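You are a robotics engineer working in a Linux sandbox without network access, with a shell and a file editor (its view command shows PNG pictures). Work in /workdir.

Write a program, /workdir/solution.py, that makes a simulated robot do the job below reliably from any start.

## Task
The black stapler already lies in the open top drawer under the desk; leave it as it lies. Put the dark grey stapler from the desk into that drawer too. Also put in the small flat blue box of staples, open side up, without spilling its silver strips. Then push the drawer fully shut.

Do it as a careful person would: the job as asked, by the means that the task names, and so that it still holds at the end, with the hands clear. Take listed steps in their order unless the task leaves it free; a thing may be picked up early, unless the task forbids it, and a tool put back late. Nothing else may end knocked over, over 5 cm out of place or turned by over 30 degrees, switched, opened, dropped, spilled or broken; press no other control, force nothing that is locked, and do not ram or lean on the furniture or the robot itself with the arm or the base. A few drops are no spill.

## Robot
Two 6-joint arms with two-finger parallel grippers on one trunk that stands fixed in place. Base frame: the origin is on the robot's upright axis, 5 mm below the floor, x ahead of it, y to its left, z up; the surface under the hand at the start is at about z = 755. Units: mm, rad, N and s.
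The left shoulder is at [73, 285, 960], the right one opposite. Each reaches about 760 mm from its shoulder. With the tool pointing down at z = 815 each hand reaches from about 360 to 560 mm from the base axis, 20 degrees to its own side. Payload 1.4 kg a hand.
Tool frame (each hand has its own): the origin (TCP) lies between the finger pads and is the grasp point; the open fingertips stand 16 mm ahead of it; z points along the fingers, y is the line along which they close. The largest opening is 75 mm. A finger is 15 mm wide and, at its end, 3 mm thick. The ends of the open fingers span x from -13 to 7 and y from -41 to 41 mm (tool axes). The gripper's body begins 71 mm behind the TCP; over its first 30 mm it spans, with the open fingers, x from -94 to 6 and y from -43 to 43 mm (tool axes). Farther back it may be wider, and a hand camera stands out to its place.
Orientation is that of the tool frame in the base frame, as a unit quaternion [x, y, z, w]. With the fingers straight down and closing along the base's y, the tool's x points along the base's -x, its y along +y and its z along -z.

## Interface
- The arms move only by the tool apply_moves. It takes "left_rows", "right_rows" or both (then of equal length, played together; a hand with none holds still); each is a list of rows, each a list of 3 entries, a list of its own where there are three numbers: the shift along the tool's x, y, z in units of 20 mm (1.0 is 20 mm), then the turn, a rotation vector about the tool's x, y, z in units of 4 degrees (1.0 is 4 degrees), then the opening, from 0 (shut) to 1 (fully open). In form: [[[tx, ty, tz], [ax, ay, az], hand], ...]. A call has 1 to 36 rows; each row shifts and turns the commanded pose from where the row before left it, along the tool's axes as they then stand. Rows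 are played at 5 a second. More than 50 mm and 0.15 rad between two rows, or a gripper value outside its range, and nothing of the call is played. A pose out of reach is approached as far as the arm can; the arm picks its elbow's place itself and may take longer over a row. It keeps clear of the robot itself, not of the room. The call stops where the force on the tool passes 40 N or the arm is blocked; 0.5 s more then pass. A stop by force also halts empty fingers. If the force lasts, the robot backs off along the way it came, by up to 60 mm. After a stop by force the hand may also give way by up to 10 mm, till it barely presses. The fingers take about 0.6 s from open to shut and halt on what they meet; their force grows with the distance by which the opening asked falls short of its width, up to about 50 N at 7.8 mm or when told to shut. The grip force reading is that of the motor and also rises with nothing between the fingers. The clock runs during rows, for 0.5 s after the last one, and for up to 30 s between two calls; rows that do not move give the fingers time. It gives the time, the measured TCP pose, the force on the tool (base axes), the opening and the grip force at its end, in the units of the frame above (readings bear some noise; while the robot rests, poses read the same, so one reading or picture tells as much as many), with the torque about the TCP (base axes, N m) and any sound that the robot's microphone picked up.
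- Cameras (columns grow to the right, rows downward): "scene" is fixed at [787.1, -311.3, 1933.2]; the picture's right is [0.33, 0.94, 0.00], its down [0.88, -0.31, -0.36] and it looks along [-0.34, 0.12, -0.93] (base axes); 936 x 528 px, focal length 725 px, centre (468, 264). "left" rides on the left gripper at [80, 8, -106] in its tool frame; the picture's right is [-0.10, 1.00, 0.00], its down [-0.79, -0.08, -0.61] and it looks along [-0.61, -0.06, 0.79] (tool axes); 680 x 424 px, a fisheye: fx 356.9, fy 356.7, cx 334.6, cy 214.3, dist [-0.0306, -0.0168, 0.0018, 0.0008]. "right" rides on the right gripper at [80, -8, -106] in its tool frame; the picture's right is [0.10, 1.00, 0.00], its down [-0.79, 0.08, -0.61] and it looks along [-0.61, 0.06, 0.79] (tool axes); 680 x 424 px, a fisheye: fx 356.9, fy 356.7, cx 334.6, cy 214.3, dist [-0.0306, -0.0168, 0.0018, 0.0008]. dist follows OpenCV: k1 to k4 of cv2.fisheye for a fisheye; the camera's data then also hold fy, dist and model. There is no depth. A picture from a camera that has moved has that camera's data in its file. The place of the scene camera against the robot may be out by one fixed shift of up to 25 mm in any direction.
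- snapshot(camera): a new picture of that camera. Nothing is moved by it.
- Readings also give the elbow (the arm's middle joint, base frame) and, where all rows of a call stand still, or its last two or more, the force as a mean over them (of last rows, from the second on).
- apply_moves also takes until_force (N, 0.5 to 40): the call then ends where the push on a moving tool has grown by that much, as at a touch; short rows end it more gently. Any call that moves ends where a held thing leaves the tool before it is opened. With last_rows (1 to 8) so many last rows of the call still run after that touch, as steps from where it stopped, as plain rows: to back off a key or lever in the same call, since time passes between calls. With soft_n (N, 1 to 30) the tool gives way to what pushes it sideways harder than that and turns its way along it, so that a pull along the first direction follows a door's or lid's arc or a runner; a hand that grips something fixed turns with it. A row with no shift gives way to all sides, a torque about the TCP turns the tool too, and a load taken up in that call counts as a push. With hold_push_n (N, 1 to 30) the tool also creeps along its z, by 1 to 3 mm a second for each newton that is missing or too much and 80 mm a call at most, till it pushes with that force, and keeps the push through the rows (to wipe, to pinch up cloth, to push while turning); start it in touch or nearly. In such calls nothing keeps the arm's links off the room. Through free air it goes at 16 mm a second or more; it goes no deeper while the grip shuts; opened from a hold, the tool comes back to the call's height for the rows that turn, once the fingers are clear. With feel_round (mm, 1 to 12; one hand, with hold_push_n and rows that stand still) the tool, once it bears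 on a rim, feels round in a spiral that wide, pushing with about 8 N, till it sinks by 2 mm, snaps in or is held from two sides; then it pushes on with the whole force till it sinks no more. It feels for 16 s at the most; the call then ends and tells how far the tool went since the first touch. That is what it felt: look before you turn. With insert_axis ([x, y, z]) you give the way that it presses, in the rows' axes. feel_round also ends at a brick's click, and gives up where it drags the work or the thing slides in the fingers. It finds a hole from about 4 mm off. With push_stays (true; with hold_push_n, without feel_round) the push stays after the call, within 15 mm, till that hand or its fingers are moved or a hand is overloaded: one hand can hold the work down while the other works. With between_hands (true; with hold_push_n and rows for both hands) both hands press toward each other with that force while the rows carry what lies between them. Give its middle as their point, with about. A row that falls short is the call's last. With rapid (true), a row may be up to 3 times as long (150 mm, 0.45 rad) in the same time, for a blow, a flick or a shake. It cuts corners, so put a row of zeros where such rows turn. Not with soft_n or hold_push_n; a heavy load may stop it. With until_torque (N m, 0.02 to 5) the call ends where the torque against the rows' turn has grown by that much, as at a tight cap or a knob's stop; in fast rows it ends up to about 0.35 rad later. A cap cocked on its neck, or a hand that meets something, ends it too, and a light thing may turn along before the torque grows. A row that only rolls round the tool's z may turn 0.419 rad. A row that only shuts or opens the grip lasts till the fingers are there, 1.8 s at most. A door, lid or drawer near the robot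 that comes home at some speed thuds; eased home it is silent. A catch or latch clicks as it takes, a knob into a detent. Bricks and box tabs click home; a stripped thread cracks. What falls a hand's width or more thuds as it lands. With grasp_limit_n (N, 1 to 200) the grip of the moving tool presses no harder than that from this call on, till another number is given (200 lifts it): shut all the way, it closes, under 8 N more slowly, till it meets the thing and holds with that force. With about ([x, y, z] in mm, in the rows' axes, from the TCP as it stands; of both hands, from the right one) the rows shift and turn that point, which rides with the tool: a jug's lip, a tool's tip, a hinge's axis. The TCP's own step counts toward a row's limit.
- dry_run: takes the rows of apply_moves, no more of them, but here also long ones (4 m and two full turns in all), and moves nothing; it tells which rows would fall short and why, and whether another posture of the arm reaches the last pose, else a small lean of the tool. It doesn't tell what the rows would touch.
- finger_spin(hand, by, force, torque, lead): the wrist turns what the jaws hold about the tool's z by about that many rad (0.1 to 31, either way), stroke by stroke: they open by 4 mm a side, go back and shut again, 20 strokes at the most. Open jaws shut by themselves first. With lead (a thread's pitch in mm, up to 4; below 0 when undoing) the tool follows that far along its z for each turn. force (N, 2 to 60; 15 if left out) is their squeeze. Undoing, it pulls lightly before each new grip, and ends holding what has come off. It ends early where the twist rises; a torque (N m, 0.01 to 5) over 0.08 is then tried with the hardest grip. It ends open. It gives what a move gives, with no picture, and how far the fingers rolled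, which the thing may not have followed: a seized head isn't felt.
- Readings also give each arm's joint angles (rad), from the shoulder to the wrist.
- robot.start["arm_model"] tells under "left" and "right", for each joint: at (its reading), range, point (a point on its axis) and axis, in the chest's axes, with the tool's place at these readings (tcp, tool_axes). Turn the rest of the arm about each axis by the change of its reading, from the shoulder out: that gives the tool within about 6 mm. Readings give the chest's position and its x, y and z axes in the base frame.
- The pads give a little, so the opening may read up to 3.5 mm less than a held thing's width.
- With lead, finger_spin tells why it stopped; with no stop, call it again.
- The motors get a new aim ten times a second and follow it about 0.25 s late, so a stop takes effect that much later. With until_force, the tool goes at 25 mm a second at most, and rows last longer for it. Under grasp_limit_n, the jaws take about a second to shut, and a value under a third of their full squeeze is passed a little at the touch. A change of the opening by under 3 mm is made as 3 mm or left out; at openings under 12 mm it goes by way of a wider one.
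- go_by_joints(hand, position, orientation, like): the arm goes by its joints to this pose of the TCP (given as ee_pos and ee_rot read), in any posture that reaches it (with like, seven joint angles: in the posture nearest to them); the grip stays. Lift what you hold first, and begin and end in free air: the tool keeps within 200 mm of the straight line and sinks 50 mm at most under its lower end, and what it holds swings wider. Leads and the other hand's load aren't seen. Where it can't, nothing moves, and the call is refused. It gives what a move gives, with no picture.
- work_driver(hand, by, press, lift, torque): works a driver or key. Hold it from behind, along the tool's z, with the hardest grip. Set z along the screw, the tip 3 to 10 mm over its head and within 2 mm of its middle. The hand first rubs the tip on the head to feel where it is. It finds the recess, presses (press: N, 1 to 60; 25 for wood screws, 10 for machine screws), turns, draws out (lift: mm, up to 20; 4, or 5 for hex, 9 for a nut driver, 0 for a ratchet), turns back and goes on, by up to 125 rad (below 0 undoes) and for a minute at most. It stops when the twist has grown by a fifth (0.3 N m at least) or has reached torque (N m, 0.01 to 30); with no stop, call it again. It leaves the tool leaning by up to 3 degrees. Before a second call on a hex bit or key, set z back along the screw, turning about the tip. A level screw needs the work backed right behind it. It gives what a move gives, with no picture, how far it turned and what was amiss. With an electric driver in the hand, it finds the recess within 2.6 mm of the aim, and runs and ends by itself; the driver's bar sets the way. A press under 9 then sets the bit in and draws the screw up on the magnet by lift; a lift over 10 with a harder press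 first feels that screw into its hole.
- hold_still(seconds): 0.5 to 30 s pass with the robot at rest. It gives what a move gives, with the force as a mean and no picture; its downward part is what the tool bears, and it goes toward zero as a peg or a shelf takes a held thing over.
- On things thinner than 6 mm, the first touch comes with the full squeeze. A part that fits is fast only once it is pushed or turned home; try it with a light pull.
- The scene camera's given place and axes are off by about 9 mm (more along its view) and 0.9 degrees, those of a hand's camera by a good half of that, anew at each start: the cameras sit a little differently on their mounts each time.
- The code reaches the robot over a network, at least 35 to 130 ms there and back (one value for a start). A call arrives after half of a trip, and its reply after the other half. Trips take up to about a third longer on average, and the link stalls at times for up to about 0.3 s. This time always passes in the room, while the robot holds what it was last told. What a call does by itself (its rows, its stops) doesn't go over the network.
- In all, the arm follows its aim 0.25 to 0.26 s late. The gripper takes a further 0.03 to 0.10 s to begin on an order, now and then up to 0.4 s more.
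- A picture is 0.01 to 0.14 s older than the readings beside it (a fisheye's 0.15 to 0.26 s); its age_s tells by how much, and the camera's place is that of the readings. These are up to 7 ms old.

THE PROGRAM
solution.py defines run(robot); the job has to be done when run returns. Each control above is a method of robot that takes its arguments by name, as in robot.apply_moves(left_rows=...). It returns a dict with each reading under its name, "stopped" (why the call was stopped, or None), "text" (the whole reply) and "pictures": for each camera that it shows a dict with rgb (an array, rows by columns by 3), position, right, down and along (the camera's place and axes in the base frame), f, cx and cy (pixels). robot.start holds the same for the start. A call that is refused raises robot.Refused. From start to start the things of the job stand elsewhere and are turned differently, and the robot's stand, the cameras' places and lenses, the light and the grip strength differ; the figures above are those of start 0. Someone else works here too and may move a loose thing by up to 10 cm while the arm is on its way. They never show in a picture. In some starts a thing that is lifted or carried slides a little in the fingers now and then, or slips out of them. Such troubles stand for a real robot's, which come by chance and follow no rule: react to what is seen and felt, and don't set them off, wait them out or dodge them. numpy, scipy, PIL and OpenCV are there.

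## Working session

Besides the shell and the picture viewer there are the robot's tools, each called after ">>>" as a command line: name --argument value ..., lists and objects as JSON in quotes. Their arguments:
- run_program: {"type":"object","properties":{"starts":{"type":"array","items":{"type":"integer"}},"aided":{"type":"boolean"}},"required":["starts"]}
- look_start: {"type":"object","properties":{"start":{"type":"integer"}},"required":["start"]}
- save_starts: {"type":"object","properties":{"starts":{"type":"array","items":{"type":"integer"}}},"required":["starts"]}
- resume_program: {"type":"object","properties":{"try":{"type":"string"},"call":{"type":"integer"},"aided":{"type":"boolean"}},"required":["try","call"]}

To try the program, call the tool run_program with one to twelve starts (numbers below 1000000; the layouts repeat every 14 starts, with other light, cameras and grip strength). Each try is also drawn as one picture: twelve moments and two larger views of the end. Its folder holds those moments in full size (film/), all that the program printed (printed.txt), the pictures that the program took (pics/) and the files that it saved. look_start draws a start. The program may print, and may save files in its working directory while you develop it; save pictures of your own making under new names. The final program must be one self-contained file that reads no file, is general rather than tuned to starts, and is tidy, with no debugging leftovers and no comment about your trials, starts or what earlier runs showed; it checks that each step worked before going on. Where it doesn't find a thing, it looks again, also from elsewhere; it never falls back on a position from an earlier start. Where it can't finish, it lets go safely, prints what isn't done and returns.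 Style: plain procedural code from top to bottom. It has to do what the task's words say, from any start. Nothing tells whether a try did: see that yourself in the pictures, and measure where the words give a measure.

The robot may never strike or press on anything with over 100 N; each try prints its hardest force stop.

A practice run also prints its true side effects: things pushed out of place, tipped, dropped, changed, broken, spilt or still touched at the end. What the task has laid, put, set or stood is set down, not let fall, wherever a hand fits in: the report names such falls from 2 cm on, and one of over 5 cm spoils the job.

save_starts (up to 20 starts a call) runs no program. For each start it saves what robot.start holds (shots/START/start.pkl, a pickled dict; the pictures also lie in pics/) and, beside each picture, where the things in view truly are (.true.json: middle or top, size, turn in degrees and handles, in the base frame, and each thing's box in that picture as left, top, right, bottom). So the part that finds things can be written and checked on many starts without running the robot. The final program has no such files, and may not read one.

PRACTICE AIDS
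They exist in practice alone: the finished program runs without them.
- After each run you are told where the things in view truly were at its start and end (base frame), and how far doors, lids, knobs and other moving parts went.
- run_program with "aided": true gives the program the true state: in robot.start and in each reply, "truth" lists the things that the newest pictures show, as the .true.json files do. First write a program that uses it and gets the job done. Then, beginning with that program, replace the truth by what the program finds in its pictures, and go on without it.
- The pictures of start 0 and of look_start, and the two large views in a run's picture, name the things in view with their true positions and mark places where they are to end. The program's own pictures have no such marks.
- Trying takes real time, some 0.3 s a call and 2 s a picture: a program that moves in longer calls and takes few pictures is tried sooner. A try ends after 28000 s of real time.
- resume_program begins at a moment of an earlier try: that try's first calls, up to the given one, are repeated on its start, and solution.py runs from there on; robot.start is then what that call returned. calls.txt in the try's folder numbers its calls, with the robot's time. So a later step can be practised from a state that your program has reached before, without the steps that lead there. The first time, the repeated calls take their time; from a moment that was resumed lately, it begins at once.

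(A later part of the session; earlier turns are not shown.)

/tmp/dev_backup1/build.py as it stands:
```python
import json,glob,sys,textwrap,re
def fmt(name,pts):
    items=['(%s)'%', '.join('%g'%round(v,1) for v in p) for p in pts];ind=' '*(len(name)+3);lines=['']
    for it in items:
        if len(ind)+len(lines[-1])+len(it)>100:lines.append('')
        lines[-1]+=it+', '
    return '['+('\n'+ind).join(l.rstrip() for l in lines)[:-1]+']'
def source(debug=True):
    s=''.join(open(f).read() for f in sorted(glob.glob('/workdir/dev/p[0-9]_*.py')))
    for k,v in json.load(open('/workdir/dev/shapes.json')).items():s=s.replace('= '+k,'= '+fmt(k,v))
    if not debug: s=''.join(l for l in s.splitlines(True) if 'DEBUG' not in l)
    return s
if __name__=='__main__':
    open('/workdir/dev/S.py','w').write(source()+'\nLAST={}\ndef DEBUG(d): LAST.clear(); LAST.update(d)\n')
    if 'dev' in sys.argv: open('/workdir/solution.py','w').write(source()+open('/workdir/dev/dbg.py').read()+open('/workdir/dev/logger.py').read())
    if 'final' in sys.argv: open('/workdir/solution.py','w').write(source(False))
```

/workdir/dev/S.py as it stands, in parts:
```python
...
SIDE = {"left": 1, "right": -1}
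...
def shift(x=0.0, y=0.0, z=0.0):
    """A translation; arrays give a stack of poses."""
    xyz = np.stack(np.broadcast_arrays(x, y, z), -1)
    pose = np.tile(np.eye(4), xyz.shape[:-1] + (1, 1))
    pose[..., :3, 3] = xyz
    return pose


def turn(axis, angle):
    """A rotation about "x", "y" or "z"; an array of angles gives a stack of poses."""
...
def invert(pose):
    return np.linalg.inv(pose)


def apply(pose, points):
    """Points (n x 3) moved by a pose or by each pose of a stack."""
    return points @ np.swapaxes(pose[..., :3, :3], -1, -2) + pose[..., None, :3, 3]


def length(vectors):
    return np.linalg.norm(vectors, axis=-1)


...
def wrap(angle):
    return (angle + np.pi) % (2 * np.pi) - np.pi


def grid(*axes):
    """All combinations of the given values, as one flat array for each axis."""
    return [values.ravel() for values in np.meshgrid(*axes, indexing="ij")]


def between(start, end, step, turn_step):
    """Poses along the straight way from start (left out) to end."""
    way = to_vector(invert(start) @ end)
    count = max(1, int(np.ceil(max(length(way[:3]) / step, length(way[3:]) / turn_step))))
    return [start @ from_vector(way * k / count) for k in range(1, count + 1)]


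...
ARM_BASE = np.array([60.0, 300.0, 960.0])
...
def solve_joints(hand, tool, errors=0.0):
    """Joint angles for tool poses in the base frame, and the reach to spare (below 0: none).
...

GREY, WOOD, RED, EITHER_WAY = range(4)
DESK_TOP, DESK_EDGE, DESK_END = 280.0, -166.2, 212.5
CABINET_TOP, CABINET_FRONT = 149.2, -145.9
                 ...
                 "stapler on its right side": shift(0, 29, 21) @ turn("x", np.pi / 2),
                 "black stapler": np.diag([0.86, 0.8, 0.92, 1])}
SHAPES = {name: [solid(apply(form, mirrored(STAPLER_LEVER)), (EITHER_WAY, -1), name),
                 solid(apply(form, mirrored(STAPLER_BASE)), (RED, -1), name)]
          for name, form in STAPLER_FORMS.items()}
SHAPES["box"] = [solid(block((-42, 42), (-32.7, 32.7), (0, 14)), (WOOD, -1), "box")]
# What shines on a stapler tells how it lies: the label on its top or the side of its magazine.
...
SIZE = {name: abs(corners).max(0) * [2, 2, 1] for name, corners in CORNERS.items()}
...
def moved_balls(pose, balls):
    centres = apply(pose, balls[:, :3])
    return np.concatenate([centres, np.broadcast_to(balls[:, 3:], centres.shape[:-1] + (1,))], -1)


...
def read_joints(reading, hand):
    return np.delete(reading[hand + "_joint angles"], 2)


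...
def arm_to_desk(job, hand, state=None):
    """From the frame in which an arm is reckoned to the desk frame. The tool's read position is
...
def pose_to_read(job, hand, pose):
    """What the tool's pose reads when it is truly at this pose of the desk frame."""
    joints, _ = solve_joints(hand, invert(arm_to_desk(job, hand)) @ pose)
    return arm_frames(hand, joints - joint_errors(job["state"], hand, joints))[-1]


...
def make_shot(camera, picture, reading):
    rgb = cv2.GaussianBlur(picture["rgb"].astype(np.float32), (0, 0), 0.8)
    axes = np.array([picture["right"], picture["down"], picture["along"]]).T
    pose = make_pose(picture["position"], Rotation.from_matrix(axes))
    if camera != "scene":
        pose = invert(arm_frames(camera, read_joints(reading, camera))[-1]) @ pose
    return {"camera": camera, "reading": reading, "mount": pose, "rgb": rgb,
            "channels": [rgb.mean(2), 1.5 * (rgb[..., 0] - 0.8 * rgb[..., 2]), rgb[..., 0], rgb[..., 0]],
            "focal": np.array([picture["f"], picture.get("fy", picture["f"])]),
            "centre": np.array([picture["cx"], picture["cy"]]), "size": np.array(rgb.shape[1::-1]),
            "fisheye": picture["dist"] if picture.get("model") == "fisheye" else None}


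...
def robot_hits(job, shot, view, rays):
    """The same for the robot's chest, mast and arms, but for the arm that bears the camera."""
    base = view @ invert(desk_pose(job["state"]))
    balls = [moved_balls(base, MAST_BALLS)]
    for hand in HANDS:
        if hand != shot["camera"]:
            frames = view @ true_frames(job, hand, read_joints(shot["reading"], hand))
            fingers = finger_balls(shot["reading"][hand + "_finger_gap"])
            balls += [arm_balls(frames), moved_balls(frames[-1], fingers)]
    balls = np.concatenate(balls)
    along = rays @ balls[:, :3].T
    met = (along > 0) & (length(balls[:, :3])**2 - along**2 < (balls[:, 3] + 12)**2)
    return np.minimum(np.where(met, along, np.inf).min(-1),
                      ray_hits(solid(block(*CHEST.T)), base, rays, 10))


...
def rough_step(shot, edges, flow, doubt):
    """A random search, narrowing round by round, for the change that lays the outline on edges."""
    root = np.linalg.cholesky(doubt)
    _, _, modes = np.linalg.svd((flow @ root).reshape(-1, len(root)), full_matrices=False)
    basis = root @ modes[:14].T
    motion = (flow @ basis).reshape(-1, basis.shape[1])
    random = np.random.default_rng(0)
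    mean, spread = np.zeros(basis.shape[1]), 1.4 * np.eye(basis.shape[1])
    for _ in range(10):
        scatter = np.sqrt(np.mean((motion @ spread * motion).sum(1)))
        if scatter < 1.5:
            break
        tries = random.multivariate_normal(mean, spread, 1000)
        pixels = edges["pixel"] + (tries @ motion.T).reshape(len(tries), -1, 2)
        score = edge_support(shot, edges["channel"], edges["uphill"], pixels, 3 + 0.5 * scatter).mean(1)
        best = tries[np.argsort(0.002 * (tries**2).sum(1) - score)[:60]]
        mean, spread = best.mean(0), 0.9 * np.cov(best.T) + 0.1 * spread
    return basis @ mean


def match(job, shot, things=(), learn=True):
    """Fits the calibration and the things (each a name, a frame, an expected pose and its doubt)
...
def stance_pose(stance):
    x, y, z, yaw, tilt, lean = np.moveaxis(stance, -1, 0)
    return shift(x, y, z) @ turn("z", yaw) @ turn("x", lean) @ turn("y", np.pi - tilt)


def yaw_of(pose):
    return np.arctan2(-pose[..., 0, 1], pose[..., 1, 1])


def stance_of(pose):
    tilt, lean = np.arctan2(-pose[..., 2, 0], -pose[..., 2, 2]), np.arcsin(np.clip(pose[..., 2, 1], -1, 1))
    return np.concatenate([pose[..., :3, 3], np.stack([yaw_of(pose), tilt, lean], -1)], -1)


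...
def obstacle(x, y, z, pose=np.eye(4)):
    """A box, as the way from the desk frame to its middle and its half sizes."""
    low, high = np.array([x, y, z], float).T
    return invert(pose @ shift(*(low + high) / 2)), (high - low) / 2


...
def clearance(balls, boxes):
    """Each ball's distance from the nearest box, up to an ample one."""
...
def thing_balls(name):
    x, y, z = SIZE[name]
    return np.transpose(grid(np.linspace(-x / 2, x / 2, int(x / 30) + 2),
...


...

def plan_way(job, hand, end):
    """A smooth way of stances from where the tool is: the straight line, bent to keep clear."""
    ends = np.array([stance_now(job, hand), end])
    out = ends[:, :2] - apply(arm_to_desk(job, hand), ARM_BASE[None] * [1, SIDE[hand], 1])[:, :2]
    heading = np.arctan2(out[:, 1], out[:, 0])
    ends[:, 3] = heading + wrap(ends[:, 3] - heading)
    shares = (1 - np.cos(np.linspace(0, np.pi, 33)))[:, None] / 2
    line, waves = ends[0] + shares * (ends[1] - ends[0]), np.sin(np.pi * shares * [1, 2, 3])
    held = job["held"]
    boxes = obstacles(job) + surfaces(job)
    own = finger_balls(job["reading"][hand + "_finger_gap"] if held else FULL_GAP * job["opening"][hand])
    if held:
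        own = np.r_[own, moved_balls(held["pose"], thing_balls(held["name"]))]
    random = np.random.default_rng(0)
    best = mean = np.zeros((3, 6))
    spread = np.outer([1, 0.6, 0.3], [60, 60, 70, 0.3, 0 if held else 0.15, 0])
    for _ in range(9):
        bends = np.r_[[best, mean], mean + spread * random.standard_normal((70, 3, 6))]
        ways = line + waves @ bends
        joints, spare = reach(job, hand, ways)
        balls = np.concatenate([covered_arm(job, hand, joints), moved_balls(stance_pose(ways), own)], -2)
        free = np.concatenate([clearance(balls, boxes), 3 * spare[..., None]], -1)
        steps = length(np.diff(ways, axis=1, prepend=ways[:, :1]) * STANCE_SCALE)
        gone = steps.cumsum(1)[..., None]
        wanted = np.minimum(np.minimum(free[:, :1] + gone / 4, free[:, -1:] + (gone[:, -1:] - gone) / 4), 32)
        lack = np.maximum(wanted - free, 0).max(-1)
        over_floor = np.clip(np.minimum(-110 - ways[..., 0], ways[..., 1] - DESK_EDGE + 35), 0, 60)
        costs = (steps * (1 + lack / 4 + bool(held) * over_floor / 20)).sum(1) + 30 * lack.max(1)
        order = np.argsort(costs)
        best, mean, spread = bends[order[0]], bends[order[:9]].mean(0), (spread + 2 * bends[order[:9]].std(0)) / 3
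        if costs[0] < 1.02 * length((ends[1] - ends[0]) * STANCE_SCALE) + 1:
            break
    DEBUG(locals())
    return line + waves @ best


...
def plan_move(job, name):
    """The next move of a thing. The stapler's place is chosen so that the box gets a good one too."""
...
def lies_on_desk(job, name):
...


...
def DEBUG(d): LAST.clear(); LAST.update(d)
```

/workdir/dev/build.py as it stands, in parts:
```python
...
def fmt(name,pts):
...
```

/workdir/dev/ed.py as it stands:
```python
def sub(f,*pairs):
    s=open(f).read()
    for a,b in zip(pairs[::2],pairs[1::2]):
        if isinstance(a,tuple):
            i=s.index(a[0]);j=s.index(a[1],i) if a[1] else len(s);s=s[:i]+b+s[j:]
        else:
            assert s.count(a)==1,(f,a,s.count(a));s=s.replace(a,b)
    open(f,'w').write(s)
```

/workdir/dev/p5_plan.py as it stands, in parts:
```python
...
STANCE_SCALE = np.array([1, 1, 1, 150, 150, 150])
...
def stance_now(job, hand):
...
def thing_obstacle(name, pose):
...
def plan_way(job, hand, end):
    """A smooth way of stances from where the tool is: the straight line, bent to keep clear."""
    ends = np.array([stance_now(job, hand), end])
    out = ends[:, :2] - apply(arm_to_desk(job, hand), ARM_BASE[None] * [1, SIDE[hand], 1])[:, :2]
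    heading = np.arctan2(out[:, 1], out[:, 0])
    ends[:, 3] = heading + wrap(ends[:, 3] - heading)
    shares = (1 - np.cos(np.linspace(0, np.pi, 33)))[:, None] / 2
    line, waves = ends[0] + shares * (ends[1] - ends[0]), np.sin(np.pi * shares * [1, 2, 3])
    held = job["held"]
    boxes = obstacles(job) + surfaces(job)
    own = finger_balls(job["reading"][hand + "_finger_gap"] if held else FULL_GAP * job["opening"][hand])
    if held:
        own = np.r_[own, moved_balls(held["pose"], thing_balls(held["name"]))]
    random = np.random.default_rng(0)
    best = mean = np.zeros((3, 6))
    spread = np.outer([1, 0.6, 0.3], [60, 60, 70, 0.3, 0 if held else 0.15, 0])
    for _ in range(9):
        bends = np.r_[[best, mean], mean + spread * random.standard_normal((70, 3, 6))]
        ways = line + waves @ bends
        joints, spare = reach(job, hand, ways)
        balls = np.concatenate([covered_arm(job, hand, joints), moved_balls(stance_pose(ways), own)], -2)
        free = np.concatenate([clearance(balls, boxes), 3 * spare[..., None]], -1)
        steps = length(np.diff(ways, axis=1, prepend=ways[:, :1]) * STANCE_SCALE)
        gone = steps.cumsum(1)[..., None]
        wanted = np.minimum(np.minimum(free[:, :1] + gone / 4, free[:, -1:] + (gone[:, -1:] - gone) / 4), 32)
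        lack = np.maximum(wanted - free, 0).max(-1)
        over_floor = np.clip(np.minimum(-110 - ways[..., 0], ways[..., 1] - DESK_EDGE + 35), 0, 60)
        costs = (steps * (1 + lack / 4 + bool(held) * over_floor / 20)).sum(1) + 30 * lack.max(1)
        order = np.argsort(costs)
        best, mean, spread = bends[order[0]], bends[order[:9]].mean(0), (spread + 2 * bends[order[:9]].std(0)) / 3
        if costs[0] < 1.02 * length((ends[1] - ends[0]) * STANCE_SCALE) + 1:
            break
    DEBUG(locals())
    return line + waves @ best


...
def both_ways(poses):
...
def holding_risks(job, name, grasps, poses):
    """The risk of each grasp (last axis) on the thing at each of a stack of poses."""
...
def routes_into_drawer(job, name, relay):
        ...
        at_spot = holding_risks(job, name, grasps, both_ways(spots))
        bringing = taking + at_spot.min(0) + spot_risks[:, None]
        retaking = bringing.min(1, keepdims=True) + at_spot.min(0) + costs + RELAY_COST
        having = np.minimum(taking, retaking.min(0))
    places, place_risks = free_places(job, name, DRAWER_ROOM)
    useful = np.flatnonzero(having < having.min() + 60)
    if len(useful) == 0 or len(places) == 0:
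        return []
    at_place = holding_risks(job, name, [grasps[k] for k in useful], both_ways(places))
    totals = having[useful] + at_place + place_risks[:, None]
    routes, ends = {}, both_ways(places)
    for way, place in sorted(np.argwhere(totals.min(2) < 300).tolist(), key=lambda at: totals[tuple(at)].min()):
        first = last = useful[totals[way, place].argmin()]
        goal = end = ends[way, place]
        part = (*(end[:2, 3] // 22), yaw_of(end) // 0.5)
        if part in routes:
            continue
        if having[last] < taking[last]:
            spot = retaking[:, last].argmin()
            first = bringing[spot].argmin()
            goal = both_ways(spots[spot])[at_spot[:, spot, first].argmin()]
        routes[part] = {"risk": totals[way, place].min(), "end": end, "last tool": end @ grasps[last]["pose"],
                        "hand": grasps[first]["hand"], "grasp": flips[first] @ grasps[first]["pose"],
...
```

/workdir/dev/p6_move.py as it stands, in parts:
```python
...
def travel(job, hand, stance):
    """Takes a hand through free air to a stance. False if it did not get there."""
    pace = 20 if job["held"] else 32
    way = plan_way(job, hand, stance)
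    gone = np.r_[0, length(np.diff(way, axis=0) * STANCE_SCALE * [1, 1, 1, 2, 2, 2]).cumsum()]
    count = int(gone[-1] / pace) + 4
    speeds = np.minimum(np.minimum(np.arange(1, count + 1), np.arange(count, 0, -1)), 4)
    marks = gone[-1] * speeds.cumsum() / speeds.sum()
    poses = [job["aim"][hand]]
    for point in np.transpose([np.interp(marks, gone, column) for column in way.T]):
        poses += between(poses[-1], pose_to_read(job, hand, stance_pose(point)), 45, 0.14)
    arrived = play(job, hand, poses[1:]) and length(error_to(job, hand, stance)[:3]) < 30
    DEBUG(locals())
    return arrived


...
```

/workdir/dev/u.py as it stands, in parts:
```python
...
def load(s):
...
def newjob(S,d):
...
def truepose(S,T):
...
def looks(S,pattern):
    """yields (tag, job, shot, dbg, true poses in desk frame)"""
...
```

View /workdir/dev/v.png

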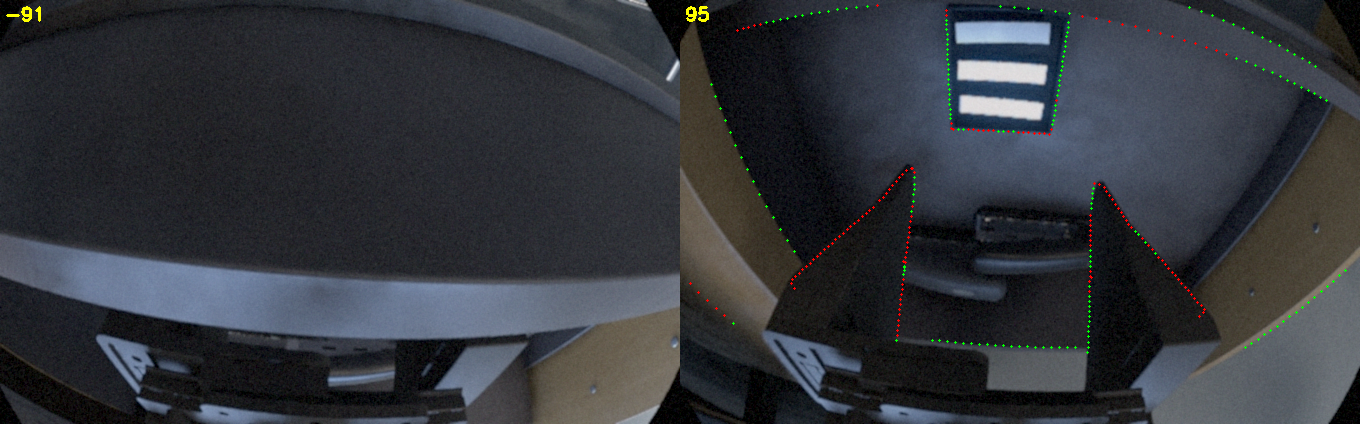

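```bash
cd /workdir/dev && cat > t_chan.py <<'E'
from u import *
import S,sys,glob
from multiprocessing import Pool
V={'wood':lambda r,g,b:1.5*(r-.8*b),'r-.5b':lambda r,g,b:1.5*(r-.5*b),'rb':lambda r,g,b:150*(r-b)/(r+b+20),'rgb':lambda r,g,b:200*(2*r-b-g)/(2*r+b+g+30),'rg':lambda r,g,b:300*(r-g)/(r+g+20)}
def one(run):
    out=[]
    S.SHAPES['box'][0]['look']=(4,-1)
    for tag,job,mk,dbg,P in looks(S,run):
        th=[t for t in dbg['things'] if t['name']=='box']
        if not th:continue
        t=th[0];kind='held' if t['frame']=='tool' else 'desk' if t['pose'][2,3]>100 else 'drawer'
        if kind=='desk' and any(o[1]=='desk' for o in out):continue
        row=[]
        for k,f in V.items():
            shot=mk();shot['channels'].append(f(*np.moveaxis(shot['rgb'],2,0)).astype(np.float32))
            fit=S.match(job,shot,[t],learn=False)[1][0];row.append(fit['found'])
        if fit['in view']>.3: out.append((tag,kind,row))
    return out
runs=[d.split('/')[-1] for p in sys.argv[1:] for d in sorted(glob.glob('/workdir/runs/'+p))]
R=sum(Pool(2).map(one,runs,1),[]);print(list(V))
for kind in('desk','held','drawer'):
    A=np.array([r for _,k,r in R if k==kind]);print(kind,len(A),'mean',A.mean(0),'p10',np.percentile(A,10,axis=0),'min',A.min(0))
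E
time OMP_NUM_THREADS=1 python3 t_chan.py '011_*' '012_*' '013_start11[34]' '014_start11[68]'
```

```text
['wood', 'r-.5b', 'rb', 'rgb', 'rg']
desk 19 mean [1. 1. 1. 1. 1.] p10 [1. 1. 1. 1. 1.] min [1. 1. 1. 1. 1.]
held 63 mean [0.89 0.93 0.98 0.98 0.98] p10 [0.59 0.82 0.98 0.98 0.97] min [0.06 0.07 0.03 0.03 0.1 ]
drawer 19 mean [0.92 1.   0.99 0.96 0.95] p10 [0.7  1.   0.97 0.87 0.82] min [0.56 1.   0.94 0.79 0.69]
real	2m15.170s
user	4m5.851s
sys	0m10.657s
```

```bash
cd /workdir/dev && python3 - <<'E'
from ed import sub
sub('p2_shapes.py','GREY, WOOD, RED, EITHER_WAY = range(4)','GREY, WOOD, RED, EITHER_WAY, WARMTH = range(5)','(WOOD, -1), "box"','(WARMTH, -1), "box"')
sub('p3_vision.py','''    return {"camera": camera, "reading": reading, "mount": pose, "rgb": rgb,
            "channels": [rgb.mean(2), 1.5 * (rgb[..., 0] - 0.8 * rgb[..., 2]), rgb[..., 0], rgb[..., 0]],
''','''    red, blue = rgb[..., 0], rgb[..., 2]
    channels = [rgb.mean(2), 1.5 * (red - 0.8 * blue), red, red, 150 * (red - blue) / (red + blue + 20)]
    return {"camera": camera, "reading": reading, "mount": pose, "channels": channels,
            "rgb": rgb,  # DEBUG
''')
sub('p5_plan.py','''def plan_way(job''','''def fall_harm(job, poses):
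    """What it would cost if the held thing fell from each pose: little from low over the bare desk,
    more over the drawer, and most over another thing, the cabinet's front or the floor."""
    x, y, z = np.moveaxis(poses[..., :3, 3], -1, 0)
    columns = [obstacle(*np.outer(SIZE[name] * [0.5, 0.5, 30], (-1, 1)), pose) for name, pose in job["things"].items()]
    beside = clearance(moved_balls(poses, thing_balls(job["held"]["name"])), columns).min(-1)
    off_desk = np.clip((y - DESK_EDGE + 30) / 30, 0, 1)
    off_middle = np.clip((abs(x) - 60) / 30, 0, 4) + np.clip((CABINET_FRONT + 50 - y) / 30, 0, 1)
    return np.clip(3 - beside / 5, 0, 4) + off_desk * (0.5 + off_middle) + np.maximum(z - DESK_TOP, 0) / 100


def plan_way(job''',
'''        over_floor = np.clip(np.minimum(-110 - ways[..., 0], ways[..., 1] - DESK_EDGE + 35), 0, 60)
        costs = (steps * (1 + lack / 4 + bool(held) * over_floor / 20)).sum(1) + 30 * lack.max(1)
''','''        harm = fall_harm(job, stance_pose(ways) @ held["pose"]) if held else 0
        costs = (steps * (1 + lack / 4 + harm)).sum(1) + 30 * lack.max(1)
''','for _ in range(9):','for _ in range(20 if held else 9):')
E
python3 build.py; cat > t_route.py <<'E'
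from u import *
import S,time,sys
from multiprocessing import Pool
np.set_printoptions(precision=0)
deg=np.array([1,1,1,57.3,57.3,57.3])
def put(job,hand,st,gap):
    q=S.solve_joints(hand,S.pose_to_read(job,hand,S.stance_pose(st)))[0]
    job['reading']={**job['reading'],hand+'_joint angles':np.insert(q,2,0),hand+'_finger_gap':gap}
def draw(im,n,pose,col):
    p=S.apply(pose,np.array([(-1,-1,0),(1,-1,0),(1,1,0),(-1,1,0)])*S.SIZE[n]/2)
    cv2.polylines(im,[px(p)],True,col,1,cv2.LINE_AA)
def px(p): return ((np.array(p)[:,:2]+[380,480])*.5).astype(np.int32)
def one(s):
    d,T=load(s);job=newjob(S,d);D,st,bx=truepose(S,T);job['state'][:4]=*D[:3,3],S.yaw_of(D);job.update(felt=[],held=None,opening={'left':1,'right':1})
    job['things']={'stapler':st,'box':bx,'black stapler':S.shift(73,-17)@S.turn('z',-np.pi/2)};out=''
    im=np.full((335,275,3),255,np.uint8)
    cv2.polylines(im,[px([(-380,-166),(160,-166)]),px([(-146,-146),(146,-146),(146,168),(-146,168)])],True,(0,0,0))
    for n,p in job['things'].items():draw(im,n,p,(0,0,0))
    for n in('stapler','box'):
        while S.lies_on_desk(job,n):
            m=S.plan_move(job,n);h=m['hand'];a=S.stance_of(job['things'].pop(n)@m['lean']@m['grasp']);b=S.stance_of(m['goal']@m['grasp'])
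            put(job,h,a+35*S.UP,40 if n=='stapler' else 65);job['held']={'name':n,'pose':S.invert(m['grasp'])};t=time.time()
            way=S.plan_way(job,h,b+(133 if b[2]<100 else 35)*S.UP);L=S.LAST;o=L['order'][0]
            out+=f"{s} {n} {h} risk {m['risk']:.0f} turn {np.degrees(way[-1,3]-way[0,3]):.0f} len {L['steps'][o].sum():.0f} harm {(L['steps']*L['harm'])[o].sum():.0f} lack {L['lack'][o].max():.0f} top {way[:,2].max()-296:.0f} t {time.time()-t:.1f} | "
            if n=='stapler':
                for k,w in enumerate(way[::2]):draw(im,n,S.stance_pose(w)@job['held']['pose'],(255-15*k,100,15*k))
            job['things'][n]=m['goal'];job['held']=None
    return out,cv2.putText(im,str(s),(5,20),0,.6,(0,0,0),1)
R=Pool(2).map(one,[int(a) for a in sys.argv[1:]] or range(14),1)
print('\n'.join(r[0] for r in R));cv2.imwrite('v.png',grid([r[1] for r in R],5))
E
OMP_NUM_THREADS=1 python3 t_route.py
```

```text
0 stapler right risk 21 turn -4 len 487 harm 560 lack 0 top 49 t 1.3 | 0 box right risk 3 turn 90 len 550 harm 893 lack 0 top 37 t 1.2 | 
1 stapler right risk 39 turn -82 len 657 harm 516 lack 1 top 53 t 1.3 | 1 box right risk 9 turn -0 len 353 harm 289 lack 0 top 36 t 1.3 | 
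2 stapler right risk 18 turn 55 len 435 harm 760 lack 0 top 44 t 1.3 | 2 box right risk 5 turn 90 len 560 harm 894 lack 0 top 37 t 1.3 | 
3 stapler right risk 19 turn 100 len 537 harm 780 lack 0 top 45 t 1.2 | 3 box right risk 6 turn 75 len 534 harm 866 lack 0 top 36 t 1.2 | 
4 stapler right risk 47 turn -78 len 223 harm 73 lack 0 top 35 t 1.3 | 4 stapler left risk 18 turn 180 len 692 harm 811 lack 0 top 40 t 1.3 | 4 box right risk 6 turn -0 len 357 harm 286 lack 0 top 36 t 1.3 | 
5 stapler right risk 70 turn -81 len 580 harm 600 lack 0 top 47 t 1.3 | 5 box right risk 4 turn 90 len 561 harm 869 lack 0 top 38 t 1.2 | 
6 stapler right risk 58 turn 85 len 244 harm 80 lack 0 top 35 t 1.3 | 6 stapler left risk 30 turn 45 len 466 harm 755 lack 0 top 36 t 1.2 | 6 box right risk 14 turn -0 len 354 harm 289 lack 0 top 37 t 1.3 | 
7 stapler right risk 17 turn 30 len 472 harm 816 lack 0 top 48 t 1.3 | 7 box right risk 1 turn 90 len 560 harm 905 lack 0 top 37 t 1.3 | 
8 stapler right risk 23 turn 43 len 613 harm 466 lack 0 top 49 t 1.2 | 8 box right risk 6 turn 75 len 519 harm 868 lack 0 top 36 t 1.2 | 
9 stapler right risk 16 turn 106 len 627 harm 809 lack 0 top 47 t 1.3 | 9 box right risk 5 turn 90 len 563 harm 888 lack 0 top 36 t 1.2 | 
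10 stapler right risk 14 turn -28 len 574 harm 490 lack 0 top 43 t 1.3 | 10 box right risk 3 turn 90 len 552 harm 890 lack 0 top 36 t 1.3 | 
11 stapler right risk 32 turn -48 len 460 harm 440 lack 0 top 43 t 1.3 | 11 box right risk 9 turn 0 len 425 harm 831 lack 0 top 37 t 1.3 | 
12 stapler right risk 88 turn 0 len 69 harm 23 lack 0 top 35 t 1.3 | 12 stapler left risk 66 turn -60 len 520 harm 514 lack 0 top 43 t 1.3 | 12 box right risk 42 turn -90 len 282 harm 91 lack 0 top 35 t 1.3 | 12 box left risk 13 turn 30 len 460 harm 311 lack 0 top 36 t 1.3 | 
13 stapler right risk 21 turn 51 len 562 harm 709 lack 0 top 46 t 1.2 | 13 box right risk 5 turn 90 len 559 harm 820 lack 0 top 37 t 1.3 | 
```

View /workdir/dev/v.png

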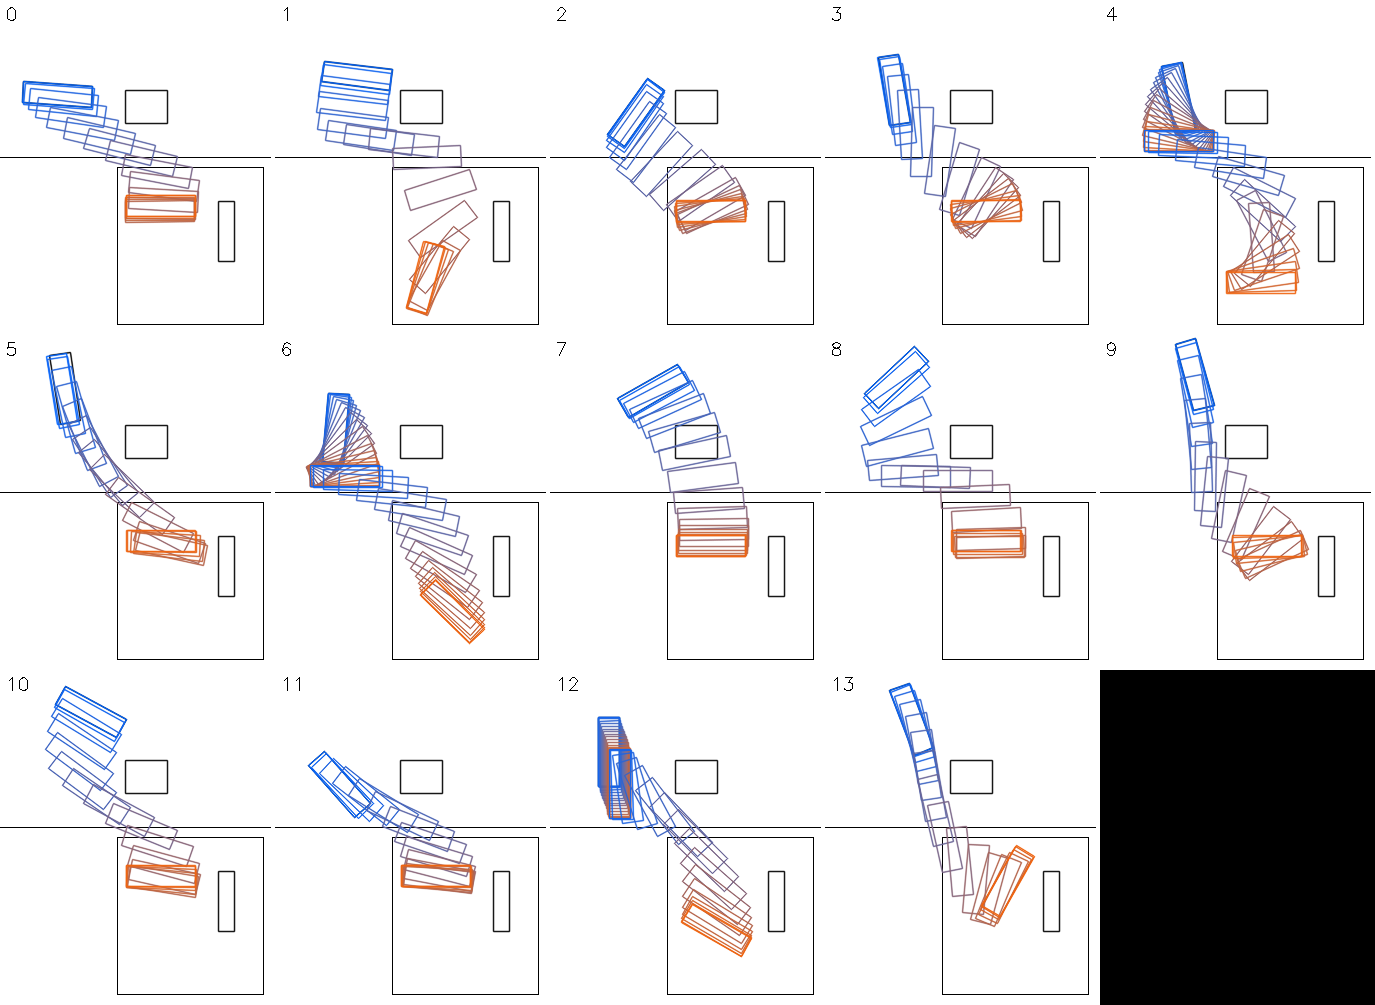

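```bash
cd /workdir/dev && python3 - <<'E'
from ed import sub
sub('p5_plan.py',
('def fall_harm','def plan_way'),
'''def fall_harm(job, poses):
    """What it would cost if the held thing fell from each pose: little from low over the bare desk,
    more over the drawer, and most over another thing, the cabinet's front or the floor."""
    x, y, z = np.moveaxis(poses[..., :3, 3], -1, 0)
    lowered = shift(z=DESK_TOP - z) @ poses
    others = [thing_obstacle(name, pose) for name, pose in job["things"].items()]
    beside = clearance(moved_balls(lowered, thing_balls(job["held"]["name"])), others).min(-1)
    off_desk = np.clip((y - DESK_EDGE + 30) / 30, 0, 1)
    off_middle = np.maximum(abs(x) - 60, 0) / 10 + np.clip((CABINET_FRONT + 50 - y) / 30, 0, 1)
    return np.clip(5 - beside / 3, 0, 5) + off_desk * (0.5 + off_middle) + np.maximum(z - DESK_TOP, 0) / 100


''','[60, 60, 70, 0.3, 0 if held else 0.15, 0]','[60, 60, 70, 0.5, 0, 0] if held else [60, 60, 70, 0.3, 0.15, 0]',
'''    at_place = holding_risks(job, name, [grasps[k] for k in useful], both_ways(places))
    totals = having[useful] + at_place + place_risks[:, None]
    routes, ends = {}, both_ways(places)
''','''    routes, ends = {}, both_ways(places)
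    totals = having[useful] + holding_risks(job, name, [grasps[k] for k in useful], ends) + place_risks[:, None]
    if not relay:
        totals += 2 * abs(wrap(yaw_of(ends)[..., None] - yaw_of(job["things"][name] @ flips[useful])))
''')
E
python3 build.py; OMP_NUM_THREADS=1 python3 t_route.py | sed 's/ right//g;s/ t [0-9.]*//g;s/stapler/S/g'
```

```text
0 S risk 24 turn -4 len 529 harm 375 lack 0 top 45 | 0 box risk 5 turn 0 len 412 harm 332 lack 0 top 35 | 
1 S risk 39 turn -82 len 674 harm 639 lack 0 top 66 | 1 box risk 9 turn -0 len 354 harm 312 lack 0 top 36 | 
2 S risk 21 turn 55 len 460 harm 968 lack 0 top 49 | 2 box risk 8 turn 0 len 410 harm 332 lack 0 top 35 | 
3 S risk 22 turn 100 len 543 harm 1024 lack 0 top 48 | 3 box risk 7 turn 0 len 410 harm 332 lack 0 top 35 | 
4 S risk 47 turn -78 len 223 harm 73 lack 0 top 35 | 4 S left risk 22 turn 45 len 483 harm 835 lack 2 top 45 | 4 box risk 10 turn -0 len 363 harm 322 lack 0 top 39 | 
5 S risk 70 turn -81 len 600 harm 693 lack 1 top 49 | 5 box risk 6 turn -0 len 403 harm 330 lack 0 top 35 | 
6 S risk 58 turn 85 len 244 harm 80 lack 0 top 35 | 6 S left risk 32 turn 45 len 481 harm 1229 lack 0 top 37 | 6 box risk 14 turn -0 len 359 harm 326 lack 0 top 37 | 
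7 S risk 20 turn 30 len 477 harm 956 lack 0 top 49 | 7 box risk 2 turn 0 len 406 harm 303 lack 0 top 35 | 
8 S risk 27 turn 43 len 537 harm 1005 lack 0 top 48 | 8 box risk 8 turn 0 len 405 harm 327 lack 0 top 35 | 
9 S risk 21 turn 106 len 607 harm 1081 lack 0 top 48 | 9 box risk 7 turn 0 len 412 harm 332 lack 0 top 35 | 
10 S risk 15 turn -28 len 578 harm 891 lack 0 top 57 | 10 box risk 5 turn 0 len 408 harm 333 lack 0 top 35 | 
11 S risk 33 turn -48 len 490 harm 392 lack 0 top 46 | 11 box risk 9 turn 0 len 397 harm 323 lack 0 top 35 | 
12 S risk 88 turn 0 len 69 harm 23 lack 0 top 35 | 12 S left risk 66 turn -60 len 577 harm 595 lack 0 top 48 | 12 box risk 42 turn -90 len 282 harm 91 lack 0 top 35 | 12 box left risk 14 turn 15 len 465 harm 305 lack 0 top 37 | 
13 S risk 26 turn 51 len 626 harm 1082 lack 1 top 47 | 13 box risk 7 turn -0 len 435 harm 341 lack 0 top 35 | 
```

View /workdir/dev/v.png

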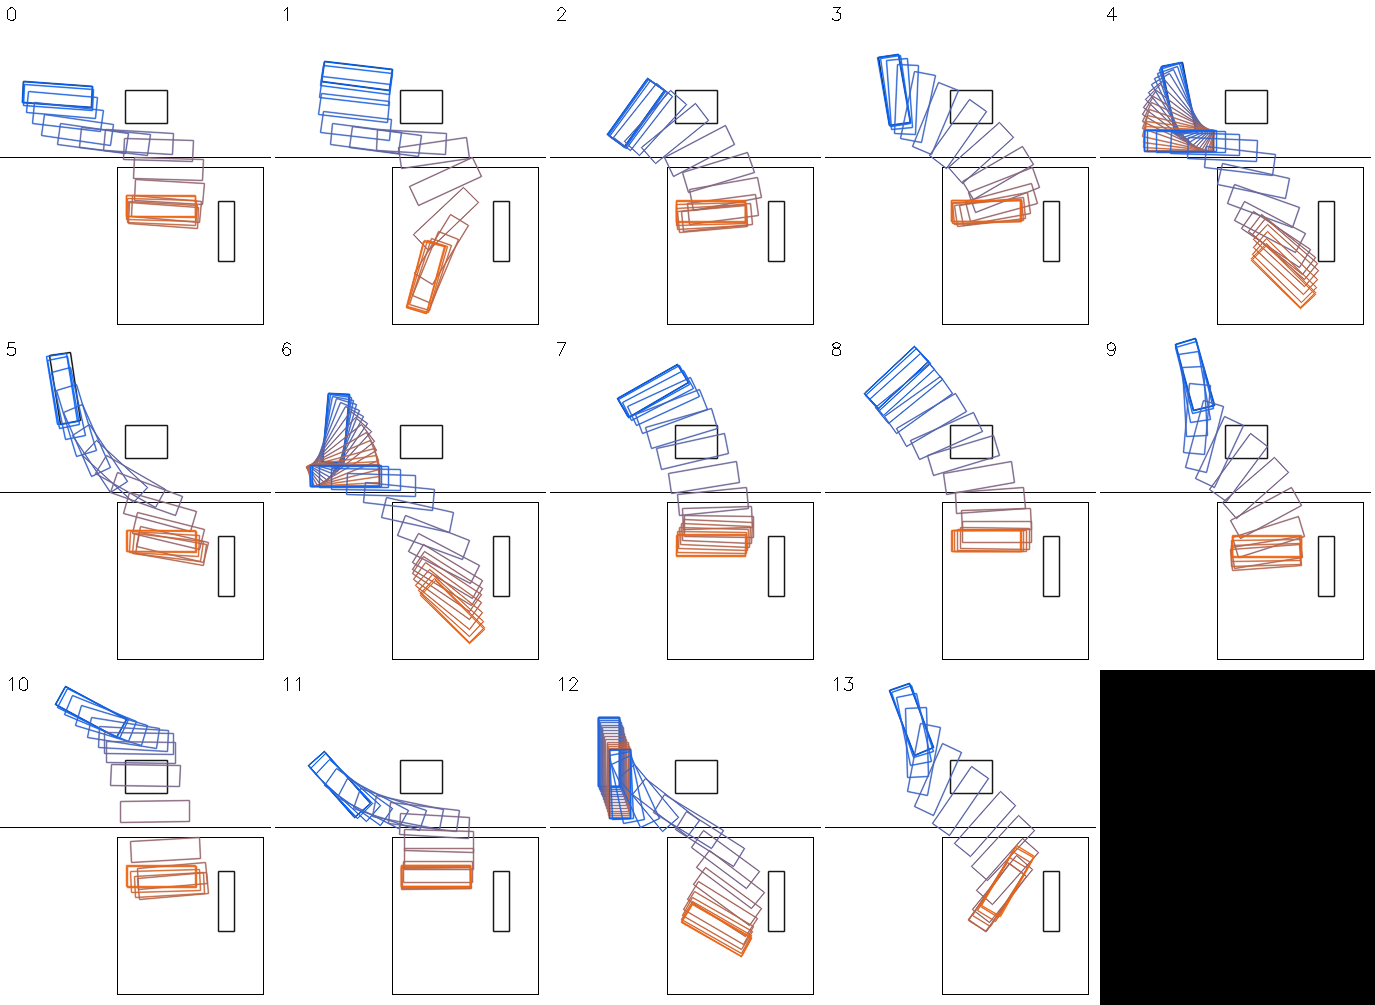

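```bash
cd /workdir/dev && python3 - <<'E'
from ed import sub
sub('p5_plan.py',
('def plan_way','    held = job["held"]\n    boxes'),
'''def along(way, shares, scale):
    """The stances at these shares of a way's length."""
    gone = np.r_[0, length(np.diff(way, axis=0) * scale).cumsum()]
    return np.transpose([np.interp(shares * gone[-1], gone, column) for column in way.T])


def corners_of_way(job, hand, end):
    """A rough way from where the tool is. A thing goes along the desk's edge to over the drawer."""
    way = np.array([stance_now(job, hand), end])
    out = way[:, :2] - apply(arm_to_desk(job, hand), ARM_BASE[None] * [1, SIDE[hand], 1])[:, :2]
    heading = np.arctan2(out[:, 1], out[:, 0])
    way[:, 3] = heading + wrap(way[:, 3] - heading)
    if job["held"] and way[0, 2] > DESK_TOP > way[1, 2]:
        (x, _, z, _, tilt, _), yaw = way[0], np.pi * np.round(way[:, 3].mean() / np.pi)
        middle = np.clip(x, -55, 55)
        places = (x, DESK_EDGE - 35), (middle, DESK_EDGE - 35), (middle, CABINET_FRONT + 60)
        way = np.array([way[0], *[(*place, z, yaw, tilt, 0) for place in places], way[1]])
    return way


def plan_way(job, hand, end):
    """A smooth way of stances from where the tool is: the rough way, bent to keep clear."""
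    shares = (1 - np.cos(np.linspace(0, np.pi, 33))) / 2
    line = along(corners_of_way(job, hand, end), shares, STANCE_SCALE)
    line[1:-1] = (line[:-2] + line[1:-1] + line[2:]) / 3
    waves = np.sin(np.pi * np.outer(shares, (1, 2, 3)))
''','[60, 60, 70, 0.5, 0, 0] if held','[20, 20, 25, 0.2, 0, 0] if held','range(20 if held else 9)','range(10)',
'length((ends[1] - ends[0]) * STANCE_SCALE)','length((line[-1] - line[0]) * STANCE_SCALE)')
sub('p6_move.py',
('    gone = np.r_[0, length(np.diff(way','        poses += between(poses[-1], pose_to_read'),
'''    scale = STANCE_SCALE * [1, 1, 1, 2, 2, 2]
    count = int(length(np.diff(way, axis=0) * scale).sum() / pace) + 4
    speeds = np.minimum(np.minimum(np.arange(1, count + 1), np.arange(count, 0, -1)), 4)
    poses = [job["aim"][hand]]
    for point in along(way, speeds.cumsum() / speeds.sum(), scale):
''')
E
python3 build.py; OMP_NUM_THREADS=1 python3 t_route.py | sed 's/ right//g;s/ t [0-9.]*//g;s/stapler/S/g'
```

```text
0 S risk 24 turn -4 len 527 harm 369 lack 0 top 52 | 0 box risk 5 turn 0 len 427 harm 335 lack 0 top 35 | 
1 S risk 39 turn -82 len 648 harm 570 lack 1 top 49 | 1 box risk 9 turn -0 len 370 harm 307 lack 0 top 35 | 
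2 S risk 21 turn 55 len 580 harm 411 lack 2 top 57 | 2 box risk 8 turn 0 len 430 harm 336 lack 0 top 37 | 
3 S risk 22 turn 100 len 706 harm 468 lack 0 top 54 | 3 box risk 7 turn 0 len 430 harm 336 lack 0 top 37 | 
4 S risk 47 turn -78 len 223 harm 74 lack 0 top 35 | 4 S left risk 22 turn 45 len 480 harm 1078 lack 0 top 41 | 4 box risk 10 turn -0 len 376 harm 310 lack 0 top 35 | 
5 S risk 70 turn -81 len 681 harm 473 lack 1 top 54 | 5 box risk 6 turn -0 len 416 harm 332 lack 0 top 35 | 
6 S risk 58 turn 85 len 244 harm 81 lack 0 top 35 | 6 S left risk 32 turn 45 len 485 harm 1714 lack 0 top 42 | 6 box risk 14 turn -0 len 376 harm 313 lack 0 top 38 | 
7 S risk 20 turn 30 len 540 harm 974 lack 0 top 54 | 7 box risk 2 turn 0 len 417 harm 304 lack 0 top 35 | 
8 S risk 27 turn 43 len 635 harm 444 lack 0 top 64 | 8 box risk 8 turn 0 len 418 harm 337 lack 0 top 35 | 
9 S risk 21 turn 106 len 738 harm 541 lack 0 top 56 | 9 box risk 7 turn 0 len 427 harm 335 lack 0 top 35 | 
10 S risk 15 turn -28 len 614 harm 428 lack 0 top 47 | 10 box risk 5 turn 0 len 416 harm 332 lack 0 top 35 | 
11 S risk 33 turn -48 len 522 harm 367 lack 0 top 44 | 11 box risk 9 turn 0 len 416 harm 329 lack 0 top 35 | 
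12 S risk 88 turn 0 len 68 harm 23 lack 0 top 35 | 12 S left risk 66 turn -60 len 638 harm 665 lack 0 top 52 | 12 box risk 42 turn -90 len 283 harm 92 lack 0 top 35 | 12 box left risk 14 turn 15 len 624 harm 370 lack 2 top 37 | 
13 S risk 26 turn 51 len 664 harm 1378 lack 4 top 66 | 13 box risk 7 turn -0 len 446 harm 342 lack 0 top 35 | 
```

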